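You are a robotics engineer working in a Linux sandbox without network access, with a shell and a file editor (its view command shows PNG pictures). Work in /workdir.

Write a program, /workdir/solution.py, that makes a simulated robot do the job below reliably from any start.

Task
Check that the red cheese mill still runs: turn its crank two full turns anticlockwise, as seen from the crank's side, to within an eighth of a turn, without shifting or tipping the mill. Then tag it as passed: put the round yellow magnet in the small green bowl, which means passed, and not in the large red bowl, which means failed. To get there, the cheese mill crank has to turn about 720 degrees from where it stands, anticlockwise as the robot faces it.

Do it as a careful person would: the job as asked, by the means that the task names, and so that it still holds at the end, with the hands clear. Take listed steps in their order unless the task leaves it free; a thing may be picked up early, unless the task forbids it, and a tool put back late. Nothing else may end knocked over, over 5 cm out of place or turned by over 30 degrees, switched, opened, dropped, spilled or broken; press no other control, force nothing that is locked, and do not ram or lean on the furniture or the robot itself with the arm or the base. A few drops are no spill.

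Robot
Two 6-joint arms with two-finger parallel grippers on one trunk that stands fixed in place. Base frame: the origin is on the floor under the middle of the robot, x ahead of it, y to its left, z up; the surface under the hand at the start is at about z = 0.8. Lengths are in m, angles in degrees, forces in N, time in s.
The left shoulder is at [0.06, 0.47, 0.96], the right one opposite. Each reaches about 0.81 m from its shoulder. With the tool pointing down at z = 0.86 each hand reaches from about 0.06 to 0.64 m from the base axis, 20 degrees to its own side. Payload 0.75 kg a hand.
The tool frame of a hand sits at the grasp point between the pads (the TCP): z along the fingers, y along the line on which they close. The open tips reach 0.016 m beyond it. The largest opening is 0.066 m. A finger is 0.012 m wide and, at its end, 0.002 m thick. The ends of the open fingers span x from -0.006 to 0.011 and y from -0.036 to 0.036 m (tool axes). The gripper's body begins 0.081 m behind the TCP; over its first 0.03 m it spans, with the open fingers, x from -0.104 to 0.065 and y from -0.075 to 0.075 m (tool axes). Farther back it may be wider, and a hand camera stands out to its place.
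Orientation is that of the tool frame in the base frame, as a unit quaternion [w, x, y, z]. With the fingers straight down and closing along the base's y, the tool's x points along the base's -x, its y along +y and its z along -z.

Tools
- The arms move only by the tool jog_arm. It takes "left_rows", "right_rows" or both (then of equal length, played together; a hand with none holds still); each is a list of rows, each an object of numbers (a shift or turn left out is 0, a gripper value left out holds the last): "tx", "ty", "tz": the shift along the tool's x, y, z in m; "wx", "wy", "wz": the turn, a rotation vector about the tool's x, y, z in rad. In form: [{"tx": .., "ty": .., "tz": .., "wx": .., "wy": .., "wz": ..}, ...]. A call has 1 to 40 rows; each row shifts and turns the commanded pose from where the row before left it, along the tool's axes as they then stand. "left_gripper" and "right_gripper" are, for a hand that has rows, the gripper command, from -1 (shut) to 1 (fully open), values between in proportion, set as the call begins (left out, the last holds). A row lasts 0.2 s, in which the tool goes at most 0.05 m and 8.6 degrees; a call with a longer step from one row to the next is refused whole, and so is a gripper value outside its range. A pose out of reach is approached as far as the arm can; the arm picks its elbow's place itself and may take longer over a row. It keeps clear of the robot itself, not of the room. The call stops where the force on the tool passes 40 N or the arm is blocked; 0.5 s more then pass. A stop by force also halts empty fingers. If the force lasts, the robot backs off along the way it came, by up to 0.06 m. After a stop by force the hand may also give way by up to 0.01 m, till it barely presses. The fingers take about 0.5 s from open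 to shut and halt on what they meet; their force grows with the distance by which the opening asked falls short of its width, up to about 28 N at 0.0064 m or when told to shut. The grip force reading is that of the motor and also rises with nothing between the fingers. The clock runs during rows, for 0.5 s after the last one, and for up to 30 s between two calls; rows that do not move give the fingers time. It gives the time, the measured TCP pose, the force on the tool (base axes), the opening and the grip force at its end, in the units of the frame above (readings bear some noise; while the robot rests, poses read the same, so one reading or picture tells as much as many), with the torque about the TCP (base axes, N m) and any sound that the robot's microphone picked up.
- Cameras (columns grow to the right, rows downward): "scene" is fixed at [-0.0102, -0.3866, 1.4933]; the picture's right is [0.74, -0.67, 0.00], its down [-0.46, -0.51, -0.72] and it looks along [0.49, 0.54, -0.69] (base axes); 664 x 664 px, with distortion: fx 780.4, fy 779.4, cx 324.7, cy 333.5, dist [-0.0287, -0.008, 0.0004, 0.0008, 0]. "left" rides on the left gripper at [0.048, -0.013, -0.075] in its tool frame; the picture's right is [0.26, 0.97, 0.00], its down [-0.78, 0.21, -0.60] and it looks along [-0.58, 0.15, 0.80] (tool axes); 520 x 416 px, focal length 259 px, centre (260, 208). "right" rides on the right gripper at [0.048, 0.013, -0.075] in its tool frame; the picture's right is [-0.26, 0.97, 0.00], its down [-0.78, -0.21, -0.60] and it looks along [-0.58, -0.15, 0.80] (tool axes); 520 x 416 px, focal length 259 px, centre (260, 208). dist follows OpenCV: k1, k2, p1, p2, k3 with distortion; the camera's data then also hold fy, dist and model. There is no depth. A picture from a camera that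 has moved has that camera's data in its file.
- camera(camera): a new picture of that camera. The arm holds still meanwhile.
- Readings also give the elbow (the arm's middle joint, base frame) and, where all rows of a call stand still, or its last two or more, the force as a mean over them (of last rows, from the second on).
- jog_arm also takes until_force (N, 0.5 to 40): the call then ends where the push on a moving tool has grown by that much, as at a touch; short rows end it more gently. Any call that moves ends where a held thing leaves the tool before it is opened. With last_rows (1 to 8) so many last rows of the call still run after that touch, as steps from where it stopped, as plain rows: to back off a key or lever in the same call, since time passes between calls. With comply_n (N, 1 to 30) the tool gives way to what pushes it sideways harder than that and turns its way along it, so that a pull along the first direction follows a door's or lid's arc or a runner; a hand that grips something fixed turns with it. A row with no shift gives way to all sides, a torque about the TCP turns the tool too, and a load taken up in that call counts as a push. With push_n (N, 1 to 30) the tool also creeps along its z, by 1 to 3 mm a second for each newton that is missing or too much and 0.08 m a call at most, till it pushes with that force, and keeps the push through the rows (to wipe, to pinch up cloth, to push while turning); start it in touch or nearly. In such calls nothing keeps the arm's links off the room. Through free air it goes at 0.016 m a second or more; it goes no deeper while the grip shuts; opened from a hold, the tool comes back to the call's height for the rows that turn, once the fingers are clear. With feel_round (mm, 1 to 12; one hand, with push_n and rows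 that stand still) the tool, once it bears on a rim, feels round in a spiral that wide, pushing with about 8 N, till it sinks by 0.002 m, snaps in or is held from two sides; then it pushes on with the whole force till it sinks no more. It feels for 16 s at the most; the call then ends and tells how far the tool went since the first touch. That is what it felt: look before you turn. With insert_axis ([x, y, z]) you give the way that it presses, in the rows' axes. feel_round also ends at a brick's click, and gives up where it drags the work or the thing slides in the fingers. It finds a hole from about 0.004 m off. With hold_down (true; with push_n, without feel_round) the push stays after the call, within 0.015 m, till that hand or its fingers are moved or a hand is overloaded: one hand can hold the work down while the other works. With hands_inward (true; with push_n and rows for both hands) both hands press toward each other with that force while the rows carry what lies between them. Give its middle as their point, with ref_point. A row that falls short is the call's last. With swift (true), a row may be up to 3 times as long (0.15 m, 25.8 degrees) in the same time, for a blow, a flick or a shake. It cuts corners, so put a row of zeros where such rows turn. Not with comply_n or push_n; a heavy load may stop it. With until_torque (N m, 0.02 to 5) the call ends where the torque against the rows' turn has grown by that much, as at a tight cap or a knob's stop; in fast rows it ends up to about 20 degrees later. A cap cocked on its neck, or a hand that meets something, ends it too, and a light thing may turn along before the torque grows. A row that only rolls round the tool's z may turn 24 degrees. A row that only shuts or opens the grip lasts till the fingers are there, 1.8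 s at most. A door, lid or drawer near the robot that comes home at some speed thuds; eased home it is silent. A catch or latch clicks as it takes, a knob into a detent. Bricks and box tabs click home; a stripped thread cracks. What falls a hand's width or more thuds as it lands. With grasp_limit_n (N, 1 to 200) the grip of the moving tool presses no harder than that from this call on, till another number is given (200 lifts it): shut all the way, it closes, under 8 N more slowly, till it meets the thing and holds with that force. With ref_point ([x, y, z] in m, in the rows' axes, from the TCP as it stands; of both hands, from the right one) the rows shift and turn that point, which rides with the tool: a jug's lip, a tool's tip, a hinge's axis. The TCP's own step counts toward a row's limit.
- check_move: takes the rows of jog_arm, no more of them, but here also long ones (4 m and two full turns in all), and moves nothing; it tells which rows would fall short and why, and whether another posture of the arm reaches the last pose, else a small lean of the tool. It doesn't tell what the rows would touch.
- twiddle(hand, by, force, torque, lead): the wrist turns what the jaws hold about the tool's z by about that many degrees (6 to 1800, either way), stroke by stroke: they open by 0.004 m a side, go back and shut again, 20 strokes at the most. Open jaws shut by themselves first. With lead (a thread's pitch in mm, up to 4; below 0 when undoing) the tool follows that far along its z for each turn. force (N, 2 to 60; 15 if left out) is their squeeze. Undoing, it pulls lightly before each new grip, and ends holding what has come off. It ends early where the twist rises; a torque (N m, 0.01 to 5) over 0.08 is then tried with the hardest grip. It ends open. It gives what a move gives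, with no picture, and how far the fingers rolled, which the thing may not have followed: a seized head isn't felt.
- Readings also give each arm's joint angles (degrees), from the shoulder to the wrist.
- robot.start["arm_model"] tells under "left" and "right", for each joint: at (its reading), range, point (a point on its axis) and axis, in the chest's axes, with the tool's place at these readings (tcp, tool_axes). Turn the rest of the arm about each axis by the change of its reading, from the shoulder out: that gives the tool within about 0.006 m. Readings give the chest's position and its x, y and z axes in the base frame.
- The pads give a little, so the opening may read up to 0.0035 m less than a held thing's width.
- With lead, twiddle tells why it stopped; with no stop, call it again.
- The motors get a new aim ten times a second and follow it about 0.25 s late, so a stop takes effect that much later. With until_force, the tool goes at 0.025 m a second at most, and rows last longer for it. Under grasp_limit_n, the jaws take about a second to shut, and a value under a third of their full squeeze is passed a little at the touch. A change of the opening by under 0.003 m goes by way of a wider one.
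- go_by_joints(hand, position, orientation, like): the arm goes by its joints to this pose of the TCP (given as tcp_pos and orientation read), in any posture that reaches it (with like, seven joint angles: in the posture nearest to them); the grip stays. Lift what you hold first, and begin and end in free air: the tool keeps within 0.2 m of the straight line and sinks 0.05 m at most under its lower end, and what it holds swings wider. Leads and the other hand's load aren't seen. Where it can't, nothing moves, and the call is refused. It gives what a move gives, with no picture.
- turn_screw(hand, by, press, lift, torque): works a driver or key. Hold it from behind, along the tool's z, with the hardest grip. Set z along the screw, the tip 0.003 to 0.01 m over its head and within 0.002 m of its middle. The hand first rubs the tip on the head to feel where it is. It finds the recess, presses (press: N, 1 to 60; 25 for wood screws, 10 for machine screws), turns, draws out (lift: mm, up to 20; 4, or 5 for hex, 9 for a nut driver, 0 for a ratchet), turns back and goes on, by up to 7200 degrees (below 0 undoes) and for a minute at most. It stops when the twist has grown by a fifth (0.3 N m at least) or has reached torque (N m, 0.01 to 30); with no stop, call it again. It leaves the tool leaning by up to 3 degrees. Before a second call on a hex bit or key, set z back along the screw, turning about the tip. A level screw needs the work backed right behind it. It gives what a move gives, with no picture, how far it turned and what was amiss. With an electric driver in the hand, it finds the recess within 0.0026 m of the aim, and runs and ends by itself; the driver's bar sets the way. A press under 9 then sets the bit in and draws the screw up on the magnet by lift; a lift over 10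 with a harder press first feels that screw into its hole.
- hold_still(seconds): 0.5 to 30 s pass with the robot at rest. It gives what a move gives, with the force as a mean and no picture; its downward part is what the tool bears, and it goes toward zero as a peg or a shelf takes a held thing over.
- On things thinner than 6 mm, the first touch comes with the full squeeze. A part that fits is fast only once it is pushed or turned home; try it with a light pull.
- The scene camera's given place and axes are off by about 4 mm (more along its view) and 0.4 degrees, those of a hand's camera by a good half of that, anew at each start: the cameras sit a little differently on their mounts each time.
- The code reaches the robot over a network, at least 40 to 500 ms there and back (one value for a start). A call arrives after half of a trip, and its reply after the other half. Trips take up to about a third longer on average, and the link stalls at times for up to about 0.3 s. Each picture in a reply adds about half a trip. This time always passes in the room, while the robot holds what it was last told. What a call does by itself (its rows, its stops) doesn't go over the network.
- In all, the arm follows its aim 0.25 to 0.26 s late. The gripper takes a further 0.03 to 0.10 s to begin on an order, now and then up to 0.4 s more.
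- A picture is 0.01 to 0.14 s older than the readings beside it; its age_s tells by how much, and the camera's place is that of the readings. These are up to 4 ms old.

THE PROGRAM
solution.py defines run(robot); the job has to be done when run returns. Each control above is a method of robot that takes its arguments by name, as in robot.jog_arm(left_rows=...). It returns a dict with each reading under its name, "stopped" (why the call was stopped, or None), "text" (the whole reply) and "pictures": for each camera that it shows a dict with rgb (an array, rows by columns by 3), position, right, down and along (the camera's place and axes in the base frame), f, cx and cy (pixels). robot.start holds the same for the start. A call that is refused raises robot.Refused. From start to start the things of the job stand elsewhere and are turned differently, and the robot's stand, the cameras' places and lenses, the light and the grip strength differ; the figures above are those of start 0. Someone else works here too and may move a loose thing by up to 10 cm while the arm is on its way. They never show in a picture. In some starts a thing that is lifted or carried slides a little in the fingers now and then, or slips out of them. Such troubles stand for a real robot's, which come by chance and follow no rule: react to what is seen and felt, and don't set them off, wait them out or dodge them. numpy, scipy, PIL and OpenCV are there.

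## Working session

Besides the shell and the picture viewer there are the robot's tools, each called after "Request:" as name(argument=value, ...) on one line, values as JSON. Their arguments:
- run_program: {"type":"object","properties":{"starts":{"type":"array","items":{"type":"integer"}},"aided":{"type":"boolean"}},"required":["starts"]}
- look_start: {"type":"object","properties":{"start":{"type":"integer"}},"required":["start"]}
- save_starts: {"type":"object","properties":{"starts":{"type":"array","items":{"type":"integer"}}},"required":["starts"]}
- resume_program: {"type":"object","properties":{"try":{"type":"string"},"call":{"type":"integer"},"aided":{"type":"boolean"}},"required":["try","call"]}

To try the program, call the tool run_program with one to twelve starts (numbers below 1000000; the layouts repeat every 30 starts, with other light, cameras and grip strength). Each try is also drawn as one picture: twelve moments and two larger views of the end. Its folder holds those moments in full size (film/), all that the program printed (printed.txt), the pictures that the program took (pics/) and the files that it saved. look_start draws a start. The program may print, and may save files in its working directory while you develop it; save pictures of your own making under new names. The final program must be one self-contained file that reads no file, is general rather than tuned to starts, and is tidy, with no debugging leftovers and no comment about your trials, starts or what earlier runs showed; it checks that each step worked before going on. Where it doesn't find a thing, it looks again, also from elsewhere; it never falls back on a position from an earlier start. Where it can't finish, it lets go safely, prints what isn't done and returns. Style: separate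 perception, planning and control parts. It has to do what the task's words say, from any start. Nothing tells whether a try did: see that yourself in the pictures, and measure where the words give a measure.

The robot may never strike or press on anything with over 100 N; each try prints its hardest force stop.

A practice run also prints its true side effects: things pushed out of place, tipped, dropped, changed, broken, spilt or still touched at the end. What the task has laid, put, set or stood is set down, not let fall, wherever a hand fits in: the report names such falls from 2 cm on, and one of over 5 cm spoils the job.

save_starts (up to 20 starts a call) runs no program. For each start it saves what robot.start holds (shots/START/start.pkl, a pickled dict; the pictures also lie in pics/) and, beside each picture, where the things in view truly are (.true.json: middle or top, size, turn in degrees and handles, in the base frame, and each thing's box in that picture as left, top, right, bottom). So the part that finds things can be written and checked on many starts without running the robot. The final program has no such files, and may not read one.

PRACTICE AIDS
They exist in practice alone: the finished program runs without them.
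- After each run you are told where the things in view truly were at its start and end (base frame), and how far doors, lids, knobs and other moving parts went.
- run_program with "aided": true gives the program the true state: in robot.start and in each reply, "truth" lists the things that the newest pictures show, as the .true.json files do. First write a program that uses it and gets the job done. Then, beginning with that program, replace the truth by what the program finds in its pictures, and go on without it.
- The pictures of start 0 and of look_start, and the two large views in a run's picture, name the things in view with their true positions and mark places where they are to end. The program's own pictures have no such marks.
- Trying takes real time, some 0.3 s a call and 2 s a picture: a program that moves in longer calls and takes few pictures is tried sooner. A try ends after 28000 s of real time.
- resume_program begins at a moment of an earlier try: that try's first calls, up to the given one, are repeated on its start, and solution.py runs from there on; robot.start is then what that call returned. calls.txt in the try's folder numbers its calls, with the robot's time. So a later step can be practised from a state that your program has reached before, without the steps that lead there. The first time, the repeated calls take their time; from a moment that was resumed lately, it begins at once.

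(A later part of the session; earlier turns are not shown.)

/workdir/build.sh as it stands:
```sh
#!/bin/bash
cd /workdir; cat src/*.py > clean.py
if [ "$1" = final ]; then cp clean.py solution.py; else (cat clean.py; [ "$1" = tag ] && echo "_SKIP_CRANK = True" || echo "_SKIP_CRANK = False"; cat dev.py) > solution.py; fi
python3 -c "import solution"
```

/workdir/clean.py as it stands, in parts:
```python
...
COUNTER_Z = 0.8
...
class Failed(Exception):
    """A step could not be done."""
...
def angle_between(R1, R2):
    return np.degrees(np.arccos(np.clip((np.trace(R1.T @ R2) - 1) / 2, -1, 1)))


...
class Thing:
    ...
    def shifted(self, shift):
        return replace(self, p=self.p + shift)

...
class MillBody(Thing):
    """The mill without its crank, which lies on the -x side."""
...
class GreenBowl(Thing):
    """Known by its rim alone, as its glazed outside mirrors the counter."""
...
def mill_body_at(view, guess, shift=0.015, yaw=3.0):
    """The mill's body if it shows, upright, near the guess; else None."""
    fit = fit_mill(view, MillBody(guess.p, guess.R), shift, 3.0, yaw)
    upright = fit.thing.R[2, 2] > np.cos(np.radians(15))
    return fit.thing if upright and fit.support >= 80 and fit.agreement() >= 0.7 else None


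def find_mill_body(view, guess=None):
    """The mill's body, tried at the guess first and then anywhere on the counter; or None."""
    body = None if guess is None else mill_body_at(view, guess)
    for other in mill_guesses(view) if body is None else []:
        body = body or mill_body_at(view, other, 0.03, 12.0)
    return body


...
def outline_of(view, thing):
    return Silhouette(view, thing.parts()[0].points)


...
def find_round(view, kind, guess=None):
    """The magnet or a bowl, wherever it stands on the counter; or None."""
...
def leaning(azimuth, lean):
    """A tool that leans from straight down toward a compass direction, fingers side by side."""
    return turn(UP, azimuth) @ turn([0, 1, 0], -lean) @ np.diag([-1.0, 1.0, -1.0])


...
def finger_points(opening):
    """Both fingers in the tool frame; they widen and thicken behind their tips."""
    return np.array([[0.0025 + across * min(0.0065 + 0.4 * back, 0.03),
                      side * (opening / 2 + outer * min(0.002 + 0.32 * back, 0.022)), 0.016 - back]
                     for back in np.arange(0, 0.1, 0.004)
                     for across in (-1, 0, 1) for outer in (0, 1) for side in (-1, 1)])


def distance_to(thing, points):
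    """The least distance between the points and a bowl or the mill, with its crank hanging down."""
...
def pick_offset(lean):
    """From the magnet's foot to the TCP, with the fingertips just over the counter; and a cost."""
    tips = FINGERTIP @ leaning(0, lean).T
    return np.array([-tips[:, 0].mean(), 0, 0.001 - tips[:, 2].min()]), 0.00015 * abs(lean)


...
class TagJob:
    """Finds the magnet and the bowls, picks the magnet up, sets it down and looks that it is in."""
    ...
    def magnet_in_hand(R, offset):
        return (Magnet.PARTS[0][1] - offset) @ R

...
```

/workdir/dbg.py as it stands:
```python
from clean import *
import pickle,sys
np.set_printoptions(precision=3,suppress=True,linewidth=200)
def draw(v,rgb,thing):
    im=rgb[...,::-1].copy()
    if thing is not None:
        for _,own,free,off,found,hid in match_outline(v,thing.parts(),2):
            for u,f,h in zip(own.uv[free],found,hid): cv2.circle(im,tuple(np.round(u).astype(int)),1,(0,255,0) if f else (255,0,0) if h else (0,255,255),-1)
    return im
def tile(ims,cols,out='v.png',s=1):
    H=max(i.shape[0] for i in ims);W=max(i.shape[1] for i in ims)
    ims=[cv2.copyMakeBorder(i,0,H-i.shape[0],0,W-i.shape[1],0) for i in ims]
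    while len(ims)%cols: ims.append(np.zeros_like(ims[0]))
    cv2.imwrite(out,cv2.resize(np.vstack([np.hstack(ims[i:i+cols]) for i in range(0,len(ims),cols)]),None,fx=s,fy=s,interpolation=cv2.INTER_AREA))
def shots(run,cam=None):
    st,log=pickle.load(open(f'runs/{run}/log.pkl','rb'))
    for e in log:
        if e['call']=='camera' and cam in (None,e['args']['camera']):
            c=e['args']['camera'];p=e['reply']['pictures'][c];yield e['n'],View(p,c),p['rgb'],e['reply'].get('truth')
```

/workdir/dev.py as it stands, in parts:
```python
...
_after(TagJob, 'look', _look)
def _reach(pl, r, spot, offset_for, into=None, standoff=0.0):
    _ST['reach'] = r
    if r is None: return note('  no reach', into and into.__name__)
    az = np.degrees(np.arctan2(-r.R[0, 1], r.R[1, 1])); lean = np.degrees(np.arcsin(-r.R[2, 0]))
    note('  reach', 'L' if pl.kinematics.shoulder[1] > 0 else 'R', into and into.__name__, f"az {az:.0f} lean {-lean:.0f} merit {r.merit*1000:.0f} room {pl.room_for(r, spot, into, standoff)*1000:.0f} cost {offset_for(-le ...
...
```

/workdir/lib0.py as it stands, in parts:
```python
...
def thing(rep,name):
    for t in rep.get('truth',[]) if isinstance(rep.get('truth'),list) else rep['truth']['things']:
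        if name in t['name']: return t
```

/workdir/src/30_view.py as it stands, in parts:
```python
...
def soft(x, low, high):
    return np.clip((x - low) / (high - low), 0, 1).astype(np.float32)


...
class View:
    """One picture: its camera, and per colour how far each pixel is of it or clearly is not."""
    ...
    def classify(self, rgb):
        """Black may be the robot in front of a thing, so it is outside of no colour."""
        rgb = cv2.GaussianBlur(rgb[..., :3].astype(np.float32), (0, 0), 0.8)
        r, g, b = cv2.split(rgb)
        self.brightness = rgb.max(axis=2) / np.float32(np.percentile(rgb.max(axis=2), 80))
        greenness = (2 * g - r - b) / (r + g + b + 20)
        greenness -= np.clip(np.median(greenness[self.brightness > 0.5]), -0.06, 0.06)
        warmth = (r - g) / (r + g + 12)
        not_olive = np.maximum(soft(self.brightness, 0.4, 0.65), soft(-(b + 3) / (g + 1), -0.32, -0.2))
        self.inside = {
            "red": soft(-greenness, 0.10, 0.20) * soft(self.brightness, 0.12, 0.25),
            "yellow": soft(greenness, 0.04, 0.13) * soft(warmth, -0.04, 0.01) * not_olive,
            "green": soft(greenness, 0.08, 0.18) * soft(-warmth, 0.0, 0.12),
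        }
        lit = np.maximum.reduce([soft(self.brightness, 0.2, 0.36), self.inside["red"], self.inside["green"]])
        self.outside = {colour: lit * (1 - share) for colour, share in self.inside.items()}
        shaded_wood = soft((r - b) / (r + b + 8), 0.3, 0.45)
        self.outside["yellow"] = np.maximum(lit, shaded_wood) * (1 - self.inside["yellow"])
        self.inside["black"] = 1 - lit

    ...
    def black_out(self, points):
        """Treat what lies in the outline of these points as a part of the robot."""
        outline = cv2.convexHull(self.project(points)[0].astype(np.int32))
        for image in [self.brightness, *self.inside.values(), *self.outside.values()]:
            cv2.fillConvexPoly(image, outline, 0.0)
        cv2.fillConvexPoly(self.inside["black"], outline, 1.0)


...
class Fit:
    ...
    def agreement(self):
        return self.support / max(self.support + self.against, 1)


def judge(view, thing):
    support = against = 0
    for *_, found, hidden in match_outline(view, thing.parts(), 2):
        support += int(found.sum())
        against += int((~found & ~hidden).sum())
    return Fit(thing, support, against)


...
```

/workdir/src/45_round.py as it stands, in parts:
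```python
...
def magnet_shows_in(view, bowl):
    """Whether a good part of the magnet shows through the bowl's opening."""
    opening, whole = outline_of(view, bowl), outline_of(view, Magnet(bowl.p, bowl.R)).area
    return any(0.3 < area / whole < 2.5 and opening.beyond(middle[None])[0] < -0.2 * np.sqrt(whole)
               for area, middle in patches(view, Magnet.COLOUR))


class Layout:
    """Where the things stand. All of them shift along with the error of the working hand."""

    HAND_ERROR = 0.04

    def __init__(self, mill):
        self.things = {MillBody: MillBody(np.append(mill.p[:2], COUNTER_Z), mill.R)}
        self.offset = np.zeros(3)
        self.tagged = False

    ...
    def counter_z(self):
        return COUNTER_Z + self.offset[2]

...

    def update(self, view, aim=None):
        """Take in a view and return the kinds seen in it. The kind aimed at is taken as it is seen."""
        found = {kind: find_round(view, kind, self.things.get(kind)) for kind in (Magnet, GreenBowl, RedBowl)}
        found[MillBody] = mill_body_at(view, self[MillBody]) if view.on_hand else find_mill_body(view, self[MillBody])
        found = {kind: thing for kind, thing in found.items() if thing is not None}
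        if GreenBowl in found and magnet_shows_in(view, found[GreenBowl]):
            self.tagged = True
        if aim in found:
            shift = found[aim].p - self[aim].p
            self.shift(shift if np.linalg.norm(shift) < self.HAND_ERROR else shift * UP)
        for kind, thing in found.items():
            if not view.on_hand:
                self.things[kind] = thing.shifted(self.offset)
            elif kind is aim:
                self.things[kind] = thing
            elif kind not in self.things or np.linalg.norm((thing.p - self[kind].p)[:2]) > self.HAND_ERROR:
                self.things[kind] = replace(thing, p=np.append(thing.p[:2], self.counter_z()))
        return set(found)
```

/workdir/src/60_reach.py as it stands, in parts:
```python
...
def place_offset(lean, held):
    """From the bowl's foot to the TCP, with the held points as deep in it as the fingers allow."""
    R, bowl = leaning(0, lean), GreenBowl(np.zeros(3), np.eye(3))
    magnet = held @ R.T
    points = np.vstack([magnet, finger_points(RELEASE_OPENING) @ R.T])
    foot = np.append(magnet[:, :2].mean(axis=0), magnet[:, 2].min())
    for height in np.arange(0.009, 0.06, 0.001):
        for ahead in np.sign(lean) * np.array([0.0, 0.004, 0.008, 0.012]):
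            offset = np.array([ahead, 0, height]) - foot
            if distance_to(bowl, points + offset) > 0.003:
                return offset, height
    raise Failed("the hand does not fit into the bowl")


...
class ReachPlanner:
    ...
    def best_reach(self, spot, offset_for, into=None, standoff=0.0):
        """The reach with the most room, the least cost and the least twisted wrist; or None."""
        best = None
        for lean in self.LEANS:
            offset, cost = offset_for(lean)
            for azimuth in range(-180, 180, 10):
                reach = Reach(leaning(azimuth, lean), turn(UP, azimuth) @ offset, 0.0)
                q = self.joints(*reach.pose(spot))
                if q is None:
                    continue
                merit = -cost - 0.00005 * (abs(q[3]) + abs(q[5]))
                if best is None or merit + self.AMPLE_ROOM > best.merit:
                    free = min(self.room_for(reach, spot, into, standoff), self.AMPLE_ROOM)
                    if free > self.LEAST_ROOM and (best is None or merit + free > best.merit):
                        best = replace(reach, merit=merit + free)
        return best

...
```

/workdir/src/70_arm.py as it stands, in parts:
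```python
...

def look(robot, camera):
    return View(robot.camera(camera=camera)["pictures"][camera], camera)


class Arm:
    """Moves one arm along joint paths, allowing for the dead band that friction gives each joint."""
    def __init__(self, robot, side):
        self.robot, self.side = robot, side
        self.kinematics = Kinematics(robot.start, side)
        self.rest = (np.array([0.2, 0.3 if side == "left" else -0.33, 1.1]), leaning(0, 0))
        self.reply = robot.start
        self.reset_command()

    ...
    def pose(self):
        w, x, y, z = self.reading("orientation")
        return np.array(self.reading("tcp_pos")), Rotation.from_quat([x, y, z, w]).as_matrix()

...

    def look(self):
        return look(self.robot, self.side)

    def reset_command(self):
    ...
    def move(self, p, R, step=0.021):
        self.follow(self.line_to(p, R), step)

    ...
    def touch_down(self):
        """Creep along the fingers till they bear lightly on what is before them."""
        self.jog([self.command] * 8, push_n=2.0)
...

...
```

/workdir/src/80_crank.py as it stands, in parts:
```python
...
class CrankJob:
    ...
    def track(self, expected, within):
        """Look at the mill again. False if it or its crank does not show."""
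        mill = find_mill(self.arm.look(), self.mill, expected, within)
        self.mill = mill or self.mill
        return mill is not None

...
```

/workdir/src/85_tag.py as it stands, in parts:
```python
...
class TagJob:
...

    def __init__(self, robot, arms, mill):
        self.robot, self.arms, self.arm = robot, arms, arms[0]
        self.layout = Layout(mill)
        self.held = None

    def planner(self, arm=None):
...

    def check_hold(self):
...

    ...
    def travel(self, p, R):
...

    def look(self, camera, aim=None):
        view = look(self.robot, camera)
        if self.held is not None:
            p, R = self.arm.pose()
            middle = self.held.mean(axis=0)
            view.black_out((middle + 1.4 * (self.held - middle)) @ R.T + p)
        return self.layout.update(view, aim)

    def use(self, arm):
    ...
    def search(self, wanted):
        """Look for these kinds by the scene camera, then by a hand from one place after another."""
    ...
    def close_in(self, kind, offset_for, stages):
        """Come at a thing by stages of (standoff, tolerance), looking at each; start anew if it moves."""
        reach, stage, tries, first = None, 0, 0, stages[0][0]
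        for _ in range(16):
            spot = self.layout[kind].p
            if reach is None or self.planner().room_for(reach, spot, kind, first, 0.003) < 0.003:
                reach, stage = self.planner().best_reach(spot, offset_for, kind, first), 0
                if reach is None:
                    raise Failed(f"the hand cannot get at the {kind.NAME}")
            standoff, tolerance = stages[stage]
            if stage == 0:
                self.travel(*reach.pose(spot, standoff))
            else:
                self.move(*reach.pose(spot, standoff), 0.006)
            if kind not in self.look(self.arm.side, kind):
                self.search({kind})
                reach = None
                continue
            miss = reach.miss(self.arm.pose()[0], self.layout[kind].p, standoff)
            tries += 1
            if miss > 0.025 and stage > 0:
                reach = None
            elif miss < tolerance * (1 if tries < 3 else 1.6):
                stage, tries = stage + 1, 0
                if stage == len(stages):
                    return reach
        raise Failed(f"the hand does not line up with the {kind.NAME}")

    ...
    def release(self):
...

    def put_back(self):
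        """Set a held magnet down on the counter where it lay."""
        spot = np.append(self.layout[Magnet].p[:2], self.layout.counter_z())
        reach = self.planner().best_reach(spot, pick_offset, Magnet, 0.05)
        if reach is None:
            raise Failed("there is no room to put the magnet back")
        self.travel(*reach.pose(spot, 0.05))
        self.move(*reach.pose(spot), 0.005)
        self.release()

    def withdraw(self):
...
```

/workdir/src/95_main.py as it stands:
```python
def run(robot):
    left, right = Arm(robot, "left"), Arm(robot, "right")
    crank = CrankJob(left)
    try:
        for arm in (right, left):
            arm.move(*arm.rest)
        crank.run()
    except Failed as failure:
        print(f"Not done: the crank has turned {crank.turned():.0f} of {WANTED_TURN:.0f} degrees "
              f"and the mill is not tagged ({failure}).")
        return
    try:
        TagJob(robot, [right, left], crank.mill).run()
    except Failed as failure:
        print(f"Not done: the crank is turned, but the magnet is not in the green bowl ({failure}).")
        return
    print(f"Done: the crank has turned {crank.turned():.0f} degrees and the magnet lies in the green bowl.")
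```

View /workdir/v.png

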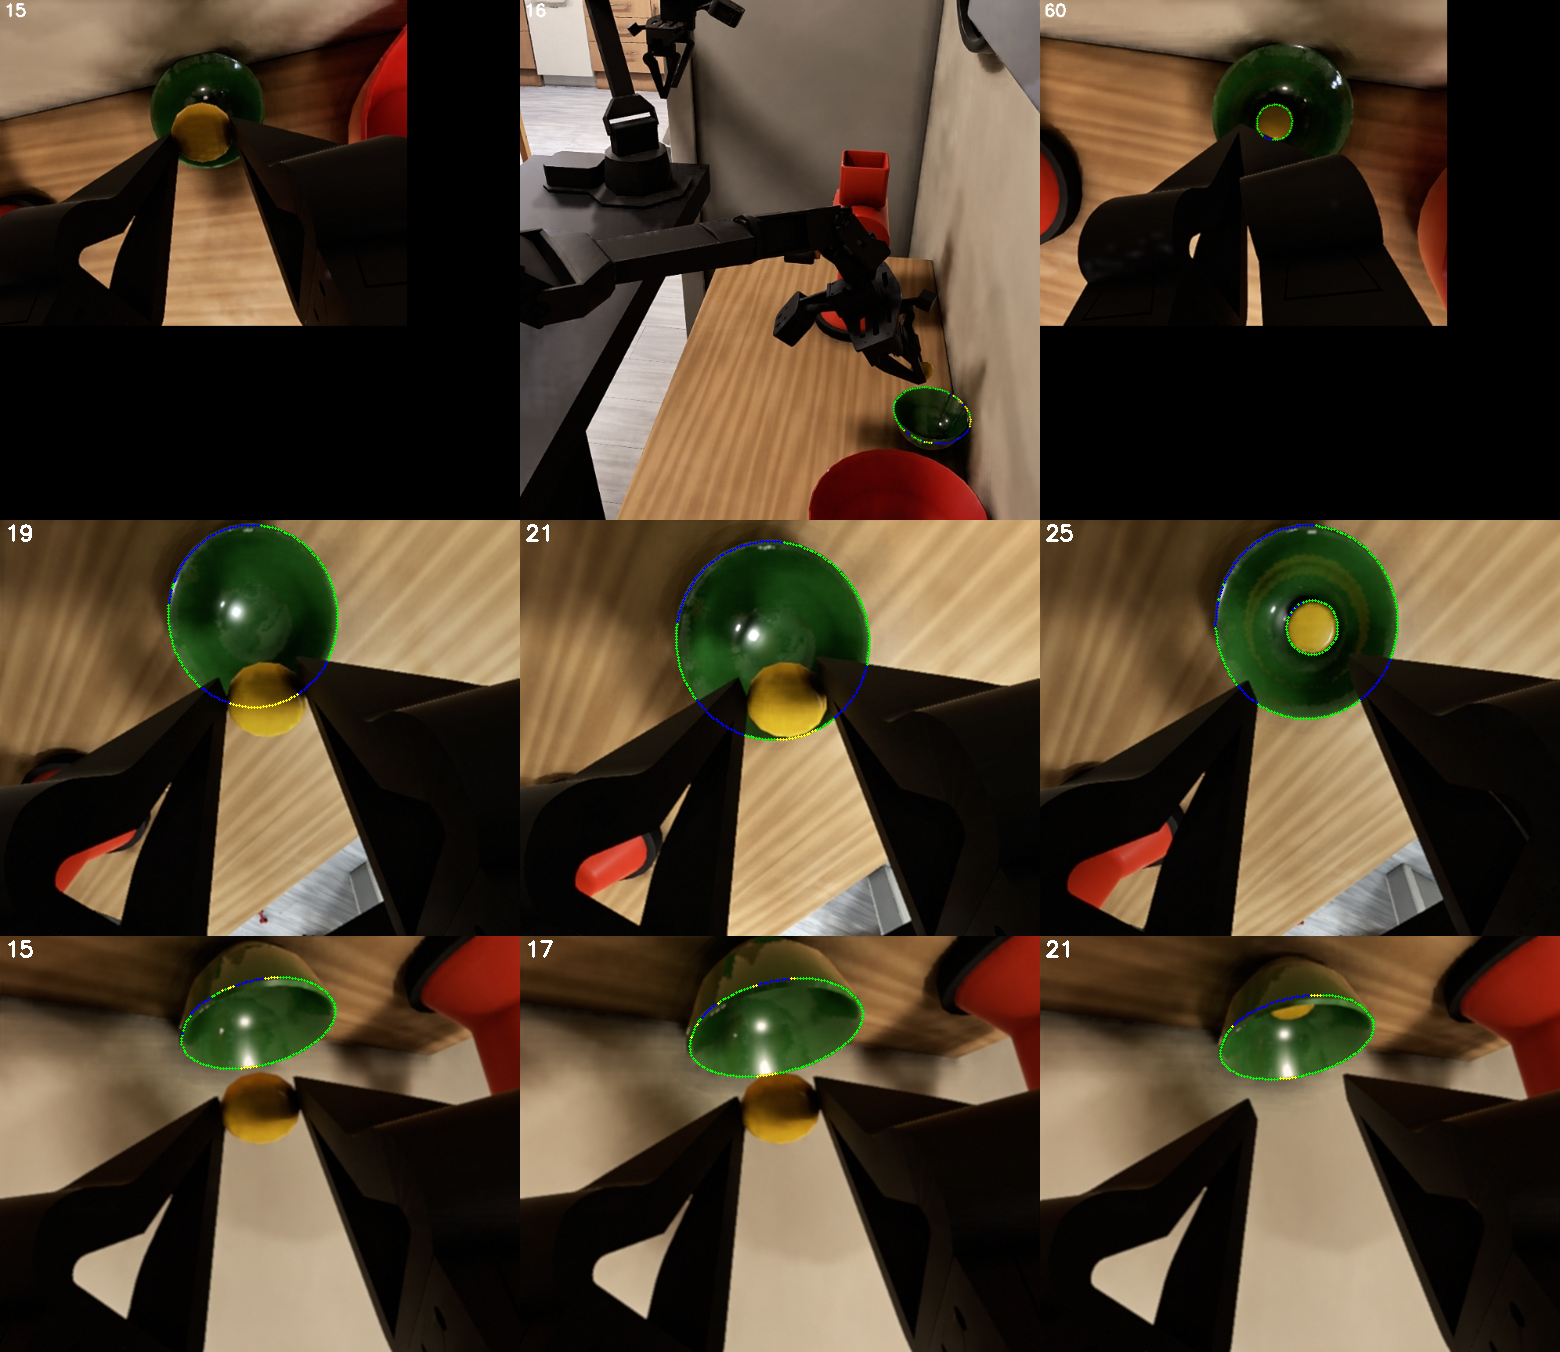

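```bash
cd /workdir; python3 - <<'E'
from dbg import *
ims=[]
for run,ns in (('012_start3',(15,16,60)),('012_start1',(21,)),('012_start17',(17,))):
  for n,v,rgb,tr in shots(run):
    if n in ns:
        r,g,b=cv2.split(cv2.GaussianBlur(rgb.astype(np.float32),(0,0),0.8))
        if n==16: rgb=rgb[248:,144:];v.brightness=v.brightness[248:,144:];r,g,b=r[248:,144:],g[248:,144:],b[248:,144:];v.inside['green']=v.inside['green'][248:,144:]
        br=cv2.applyColorMap((np.clip(v.brightness/0.4,0,1)*255).astype(np.uint8),cv2.COLORMAP_JET)
        sw=cv2.applyColorMap((np.clip((r-b)/(r+b+8)/0.6,0,1)*255).astype(np.uint8),cv2.COLORMAP_JET)
        ims+=[rgb[...,::-1].copy(),br,sw,(np.dstack([v.inside['green']]*3)*255).astype(np.uint8)]
tile(ims,4,s=0.75)
E
```

```text
(no output)
```

View /workdir/v.png

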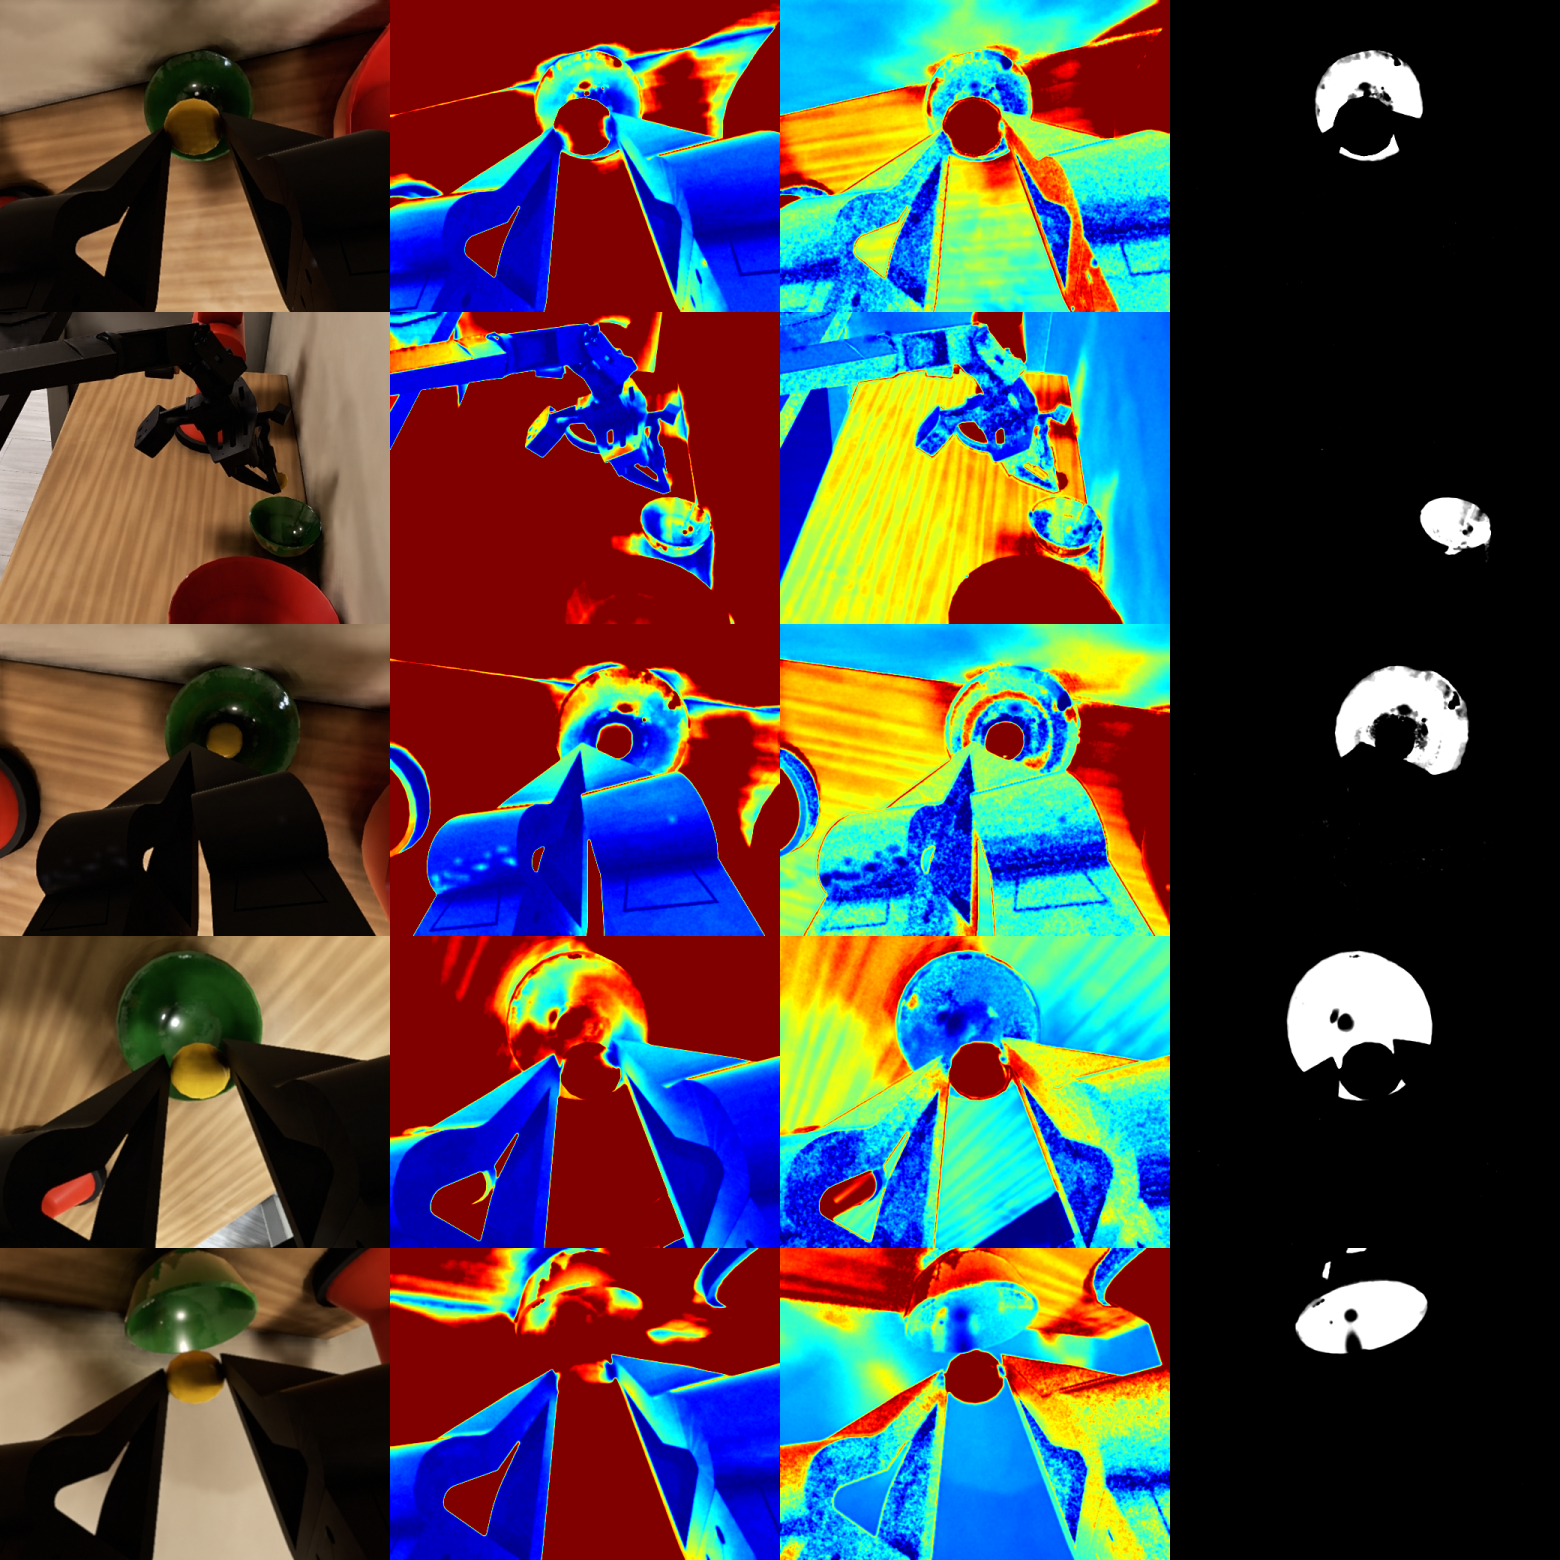

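```bash
cd /workdir; python3 - <<'E'
def sub(f,a,b):
    s=open(f).read(); assert a in s,(f,a); open(f,'w').write(s.replace(a,b))
sub('src/30_view.py','''        shaded_wood = soft((r - b) / (r + b + 8), 0.3, 0.45)
        self.outside["yellow"] = np.maximum(lit, shaded_wood) * (1 - self.inside["yellow"])
''','''        shade = np.maximum(soft(self.brightness, 0.12, 0.22), soft((r - b) / (r + b + 8), 0.45, 0.6))
        for colour in ("yellow", "green"):
            self.outside[colour] = np.maximum(lit, shade) * (1 - self.inside[colour])
''')
E
./build.sh tag; python3 t7.py | grep -v 'mixing'; cat > t10.py <<'E'
from dbg import *
for run in sys.argv[1:]:
  for K,nm in ((Magnet,'magnet'),(GreenBowl,'ramekin')):
    A=[];M=[]
    for n,v,rgb,tr in shots(run):
        f=find_round(v,K); t=[t for t in tr if nm in t['name']]
        if f is None:
            if t and 'box' in t[0] and v.on_hand and (K is GreenBowl or t[0]['centre'][2]<0.812): M.append(n)
            continue
        j=judge(v,f);A.append([j.agreement(),j.support/len(outline_of(v,f).uv),np.linalg.norm(f.p[:2]-t[0]['centre'][:2]) if t else 9])
    print(run,nm,len(A),np.min(A,0),np.max(A,0),'miss',M[:12])
E
python3 t10.py 012_start3 012_start1 012_start17 011_start16;  python3 - <<'E'
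from dbg import *
import clean
held=TagJob.magnet_in_hand(leaning(0,0),pick_offset(0)[0])
bowl=GreenBowl(np.zeros(3),np.eye(3))
for op in (0.034,0.036):
  for lean in (0,10,20,30,40,50):
    R=leaning(0,lean);m=held@R.T;pts=np.vstack([m,finger_points(op)@R.T]);foot=np.append(m[:,:2].mean(0),m[:,2].min())
    print(op,lean,[int(1000*max(distance_to(bowl,pts+np.array([a,0,h])-foot) for a in (0,0.004,0.008,0.012))) for h in np.arange(0.008,0.045,0.004)])
E
```

```text
BAD 18scene ramekin [-15.533 -10.198  -0.405] [ 0.477 -0.241  0.8  ] 1.0 0.52
('fridge magnet', True, 'ok') 58 median [-1.06  -0.443  0.009  1.     1.   ] p90 [ 8.256 10.645  0.221] p10 [1. 1.]
('ramekin', True, 'ok') 57 median [-0.478 -0.526 -0.978  1.     0.985] p90 [7.377 8.848 3.09 ] p10 [0.909 0.749]
('fridge magnet', False, 'ok') 64 median [0.676 1.253 0.122 1.    1.   ] p90 [17.63  14.375  6.983] p10 [1.    0.716]
('ramekin', False, 'ok') 58 median [ 2.332  0.482 -3.387  0.975  0.916] p90 [18.132 12.853 14.059] p10 [0.918 0.47 ]
('fridge magnet', False, 'none') 36
('ramekin', False, 'none') 21
('ramekin', True, 'miss') 1
('fridge magnet', False, 'miss') 4
('ramekin', False, 'miss') 25
('fridge magnet', True, 'none') 6
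('ramekin', True, 'none') 6
012_start3 magnet 5 [1.    0.851 0.004] [1.    1.    0.006] miss []
012_start3 ramekin 24 [0.822 0.452 0.003] [0.991 0.888 0.006] miss []
012_start1 magnet 6 [1.    0.929 0.005] [1.   1.   0.01] miss []
012_start1 ramekin 8 [0.783 0.637 0.004] [1.   1.   0.01] miss []
012_start17 magnet 5 [1.    0.967 0.002] [1.    1.    0.004] miss []
012_start17 ramekin 8 [0.722 0.678 0.003] [1.    0.953 0.01 ] miss []
011_start16 magnet 13 [0.955 0.875 0.004] [1.   1.   0.01] miss []
011_start16 ramekin 10 [0.815 0.39  0.004] [1.   1.   0.01] miss []
0.034 0 [2, 5, 8, 10, 12, 13, 15, 17, 18, 20]
0.034 10 [3, 5, 7, 9, 11, 13, 15, 16, 18, 20]
0.034 20 [1, 3, 5, 8, 10, 12, 14, 16, 19, 21]
0.034 30 [-2, 0, 3, 6, 9, 11, 13, 16, 18, 20]
0.034 40 [-2, -2, -1, 0, 4, 7, 11, 14, 17, 20]
0.034 50 [-1, -2, -2, -2, -1, 2, 5, 9, 13, 17]
0.036 0 [1, 4, 7, 9, 11, 12, 14, 16, 17, 19]
0.036 10 [2, 4, 6, 9, 11, 12, 14, 15, 17, 19]
0.036 20 [1, 3, 5, 7, 10, 11, 13, 16, 18, 20]
0.036 30 [-2, 0, 2, 5, 8, 10, 12, 15, 17, 20]
0.036 40 [-2, -2, -2, 0, 3, 7, 10, 14, 16, 19]
0.036 50 [-2, -1, -2, -1, -1, 2, 5, 9, 13, 16]
```

```bash
cd /workdir; python3 - <<'E'
def sub(f,a,b):
    s=open(f).read(); assert a in s,(f,a); open(f,'w').write(s.replace(a,b))
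sub('src/60_reach.py','points + offset) > 0.003','points + offset) > 0.004')
sub('src/45_round.py','''    def update(self, view, aim=None):
        """Take in a view and return the kinds seen in it. The kind aimed at is taken as it is seen."""
        found = {kind: find_round(view, kind, self.things.get(kind)) for kind in (Magnet, GreenBowl, RedBowl)}
        found[MillBody] = mill_body_at(view, self[MillBody]) if view.on_hand else find_mill_body(view, self[MillBody])
        found = {kind: thing for kind, thing in found.items() if thing is not None}
        if GreenBowl in found and magnet_shows_in(view, found[GreenBowl]):
            self.tagged = True
''','''    def find(self, view, kind):
        guess = self.things.get(kind)
        if guess is not None and not view.on_hand:
            guess = at_height(guess.shifted(-self.offset), COUNTER_Z)
        if kind is MillBody:
            return mill_body_at(view, guess) if view.on_hand else find_mill_body(view, guess)
        return find_round(view, kind, guess)

    def update(self, view, kinds, aim=None):
        """Look for these kinds and return those seen. The kind aimed at is taken as it is seen."""
        found = {kind: thing for kind in kinds if (thing := self.find(view, kind)) is not None}
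        if Magnet in kinds and GreenBowl in found and magnet_shows_in(view, found[GreenBowl]):
            self.tagged = True
''')
sub('src/45_round.py','replace(thing, p=np.append(thing.p[:2], self.counter_z()))','at_height(thing, self.counter_z())')
sub('src/45_round.py','{MillBody: MillBody(np.append(mill.p[:2], COUNTER_Z), mill.R)}','{MillBody: at_height(MillBody(mill.p, mill.R), COUNTER_Z)}')
sub('src/45_round.py','''class Layout:''','''def at_height(thing, z):
    return replace(thing, p=np.append(thing.p[:2], z))


class Layout:''')
sub('src/70_arm.py','''def look(robot, camera):
    return View(robot.camera(camera=camera)["pictures"][camera], camera)


''','')
sub('src/70_arm.py','''    def look(self):
        return look(self.robot, self.side)
''','''    def look(self, camera):
        self.reply = self.robot.camera(camera=camera)
        return View(self.reply["pictures"][camera], camera)
''')
sub('src/80_crank.py','self.arm.look()','self.arm.look(self.arm.side)')
sub('src/85_tag.py','''        view = look(self.robot, camera)
        if self.held is not None:
            p, R = self.arm.pose()
            middle = self.held.mean(axis=0)
            view.black_out((middle + 1.4 * (self.held - middle)) @ R.T + p)
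        return self.layout.update(view, aim)
''','''        view, kinds = self.arm.look(camera), [GreenBowl, RedBowl, MillBody]
        self.check_hold()
        if self.held is None:
            kinds.append(Magnet)
        else:
            p, R = self.arm.pose()
            middle = self.held.mean(axis=0)
            view.black_out((middle + 1.25 * (self.held - middle)) @ R.T + p)
        return self.layout.update(view, kinds, aim)
''')
sub('src/85_tag.py','''    def __init__(self, robot, arms, mill):
        self.robot, self.arms, self.arm = robot, arms, arms[0]''','''    def __init__(self, arms, mill):
        self.arms, self.arm = arms, arms[0]''')
sub('src/95_main.py','TagJob(robot, [right','TagJob([right')
sub('src/85_tag.py','''        reach, stage, tries, first = None, 0, 0, stages[0][0]
''','''        reach, stage, tries, first, blind = None, 0, 0, stages[0][0], []
''')
sub('src/85_tag.py','best_reach(spot, offset_for, kind, first), 0','best_reach(spot, offset_for, kind, first, blind), 0')
sub('src/85_tag.py','''                self.search({kind})
                reach = None
''','''                self.search({kind})
                unmoved = np.linalg.norm(self.layout[kind].p - spot) < 0.03
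                blind, reach = blind + [reach] if unmoved else [], None
''')
sub('src/60_reach.py','''into=None, standoff=0.0):
        """The reach with the most room, the least cost and the least twisted wrist; or None."""''','''into=None, standoff=0.0, unlike=()):
        """The reach with the most room, the least cost and the least twisted wrist; or None."""''')
sub('src/60_reach.py','''                if q is None:
                    continue
                merit''','''                if q is None or any(angle_between(reach.R, other.R) < 18 for other in unlike):
                    continue
                merit''')
sub('src/85_tag.py','''        """Set a held magnet down on the counter where it lay."""
        spot = np.append(self.layout[Magnet].p[:2], self.layout.counter_z())
        reach = self.planner().best_reach(spot, pick_offset, Magnet, 0.05)
        if reach is None:
            raise Failed("there is no room to put the magnet back")
        self.travel(*reach.pose(spot, 0.05))
        self.move(*reach.pose(spot), 0.005)
        self.release()
''','''        """Set a held magnet down on the counter where it lay or, failing that, nearer to the mill."""
        for spot in np.linspace(self.layout[Magnet].p, self.layout[MillBody].p, 8):
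            reach = self.planner().best_reach(spot, pick_offset, Magnet, 0.05)
            if reach is not None:
                self.travel(*reach.pose(spot, 0.05))
                self.move(*reach.pose(spot, 0.01), 0.005)
                self.arm.touch_down()
                return self.release()
        raise Failed("there is no room to put the magnet back")
''')
sub('dev.py','into=None, standoff=0.0):','into=None, standoff=0.0, unlike=()):')
E
python3 --version; python3 - <<'E'
import pickle
st,log=pickle.load(open('/workdir/runs/012_start1/log.pkl','rb'))
for e in log:
    if e['call']=='camera': print(list(e['reply'])); break
E
./build.sh
```

```text
Python 3.13.15
['stopped', 'text', 'taken', 'truth', 'pictures']
```

```bash
cd /workdir; python3 - <<'E'
def sub(f,a,b):
    s=open(f).read(); assert a in s,(f,a); open(f,'w').write(s.replace(a,b))
sub('src/70_arm.py','''        self.reply = self.robot.camera(camera=camera)
        return View(self.reply["pictures"][camera], camera)
''','''        return View(self.robot.camera(camera=camera)["pictures"][camera], camera)
''')
sub('src/85_tag.py','''MillBody]
        self.check_hold()
''','''MillBody]
''')
E
./build.sh; python3 t3.py 010_start14 010_start29 010_start3 010_start5 | tail -8
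```

```text
('010_start14', 5) [-0.     3.86   1.47  -0.125  0.93 ]
('010_start14', 34) [211.4    -5.707   1.379   0.272   0.925]
('010_start14', 42) [311.3     0.035   0.97    0.755   0.963]
('010_start14', 67) [575.     -4.627   1.381   0.197   0.93 ]
('010_start14', 75) [675.2     2.334   1.023   0.854   0.961]
('010_start29', 67) [575.1    -6.342   1.366   0.09    0.925]
('010_start29', 69) [575.1    -5.755   1.363   0.091   0.931]
('010_start5', 40) [279.3     2.665   1.168   0.481   0.795]
```

Request:
run_program(starts=[3,11,14], aided=true)

```text
start 3: the program ran to its end; ended at 265 s after 126 calls; force stops 0; side effects: none; picture: runs/013_start3/film.png
truly, at the start (base frame, m): cheese mill crank middle [0.432, 0.15, 0.9], turned to -0.0 degrees (shut 0.0, open 360.0); fridge magnet middle [0.436, -0.083, 0.804], turned -51.0 degrees; ramekin middle [0.607, -0.106, 0.821], turned -18.0 degrees; rotary cheese mill middle [0.51, 0.144, 0.923], turned -180.0 degrees; mixing bowl middle [0.56, -0.28, 0.836], turned 90.0 degrees
truly, at the end (base frame, m): cheese mill crank middle [0.431, 0.152, 0.9], turned to 719.9 degrees (shut 0.0, open 360.0); fridge magnet middle [0.605, -0.102, 0.808], turned 132.0 degrees; ramekin middle [0.605, -0.102, 0.821], turned -21.0 degrees; rotary cheese mill middle [0.509, 0.144, 0.923], turned 179.0 degrees
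truly, parts that move: cheese mill crank turns from 0 (shut) to 360 (open) degrees: -0 at the start, -0 to 719.9 on the way, 719.9 at the end
Done: the crank has turned 721 degrees and the magnet lies in the green bowl.

start 11: the program ran to its end; ended at 344 s after 181 calls; force stops 0; side effects: none; picture: runs/013_start11/film.png
truly, at the start (base frame, m): cheese mill crank middle [0.432, 0.2, 0.9], turned to -0.0 degrees (shut 0.0, open 360.0); fridge magnet middle [0.29, -0.085, 0.804], turned -146.0 degrees; ramekin middle [0.528, 0.035, 0.821], turned -25.0 degrees; mixing bowl middle [0.49, -0.169, 0.836], turned 90.0 degrees; rotary cheese mill middle [0.51, 0.194, 0.923], turned 180.0 degrees
truly, at the end (base frame, m): cheese mill crank middle [0.432, 0.195, 0.9], turned to 725.6 degrees (shut 0.0, open 360.0); fridge magnet middle [0.531, 0.027, 0.808], turned 109.0 degrees; ramekin middle [0.528, 0.032, 0.821], turned -30.0 degrees; rotary cheese mill middle [0.51, 0.193, 0.923], turned 180.0 degrees; mixing bowl middle [0.49, -0.169, 0.836], turned 90.0 degrees
truly, parts that move: cheese mill crank turns from 0 (shut) to 360 (open) degrees: -0 at the start, -0 to 725.6 on the way, 725.6 at the end; dog walking cupboard door turns from 0 (shut) to 88 (open) degrees: 0 at the start, 0 to 0 on the way, 0 at the end
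Done: the crank has turned 719 degrees and the magnet lies in the green bowl.

start 14: the program ran to its end; ended at 225 s after 120 calls; force stops 0; side effects: none; picture: runs/013_start14/film.png
truly, at the start (base frame, m): cheese mill crank middle [0.532, 0.15, 0.9], turned to -0.0 degrees (shut 0.0, open 360.0); fridge magnet middle [0.487, -0.14, 0.804], turned 39.0 degrees; ramekin middle [0.681, -0.155, 0.821], turned 108.0 degrees; rotary cheese mill middle [0.61, 0.144, 0.923], turned 180.0 degrees; mixing bowl middle [0.59, -0.327, 0.836], turned 90.0 degrees
truly, at the end (base frame, m): cheese mill crank middle [0.531, 0.154, 0.9], turned to 719.7 degrees (shut 0.0, open 360.0); fridge magnet middle [0.682, -0.151, 0.808], turned -10.0 degrees; ramekin middle [0.681, -0.155, 0.821], turned 108.0 degrees
truly, parts that move: cheese mill crank turns from 0 (shut) to 360 (open) degrees: -0 at the start, -0 to 719.7 on the way, 719.7 at the end; dog walking cupboard door turns from 0 (shut) to 88 (open) degrees: 0 at the start, 0 to 0 on the way, 0 at the end
Done: the crank has turned 716 degrees and the magnet lies in the green bowl.
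```

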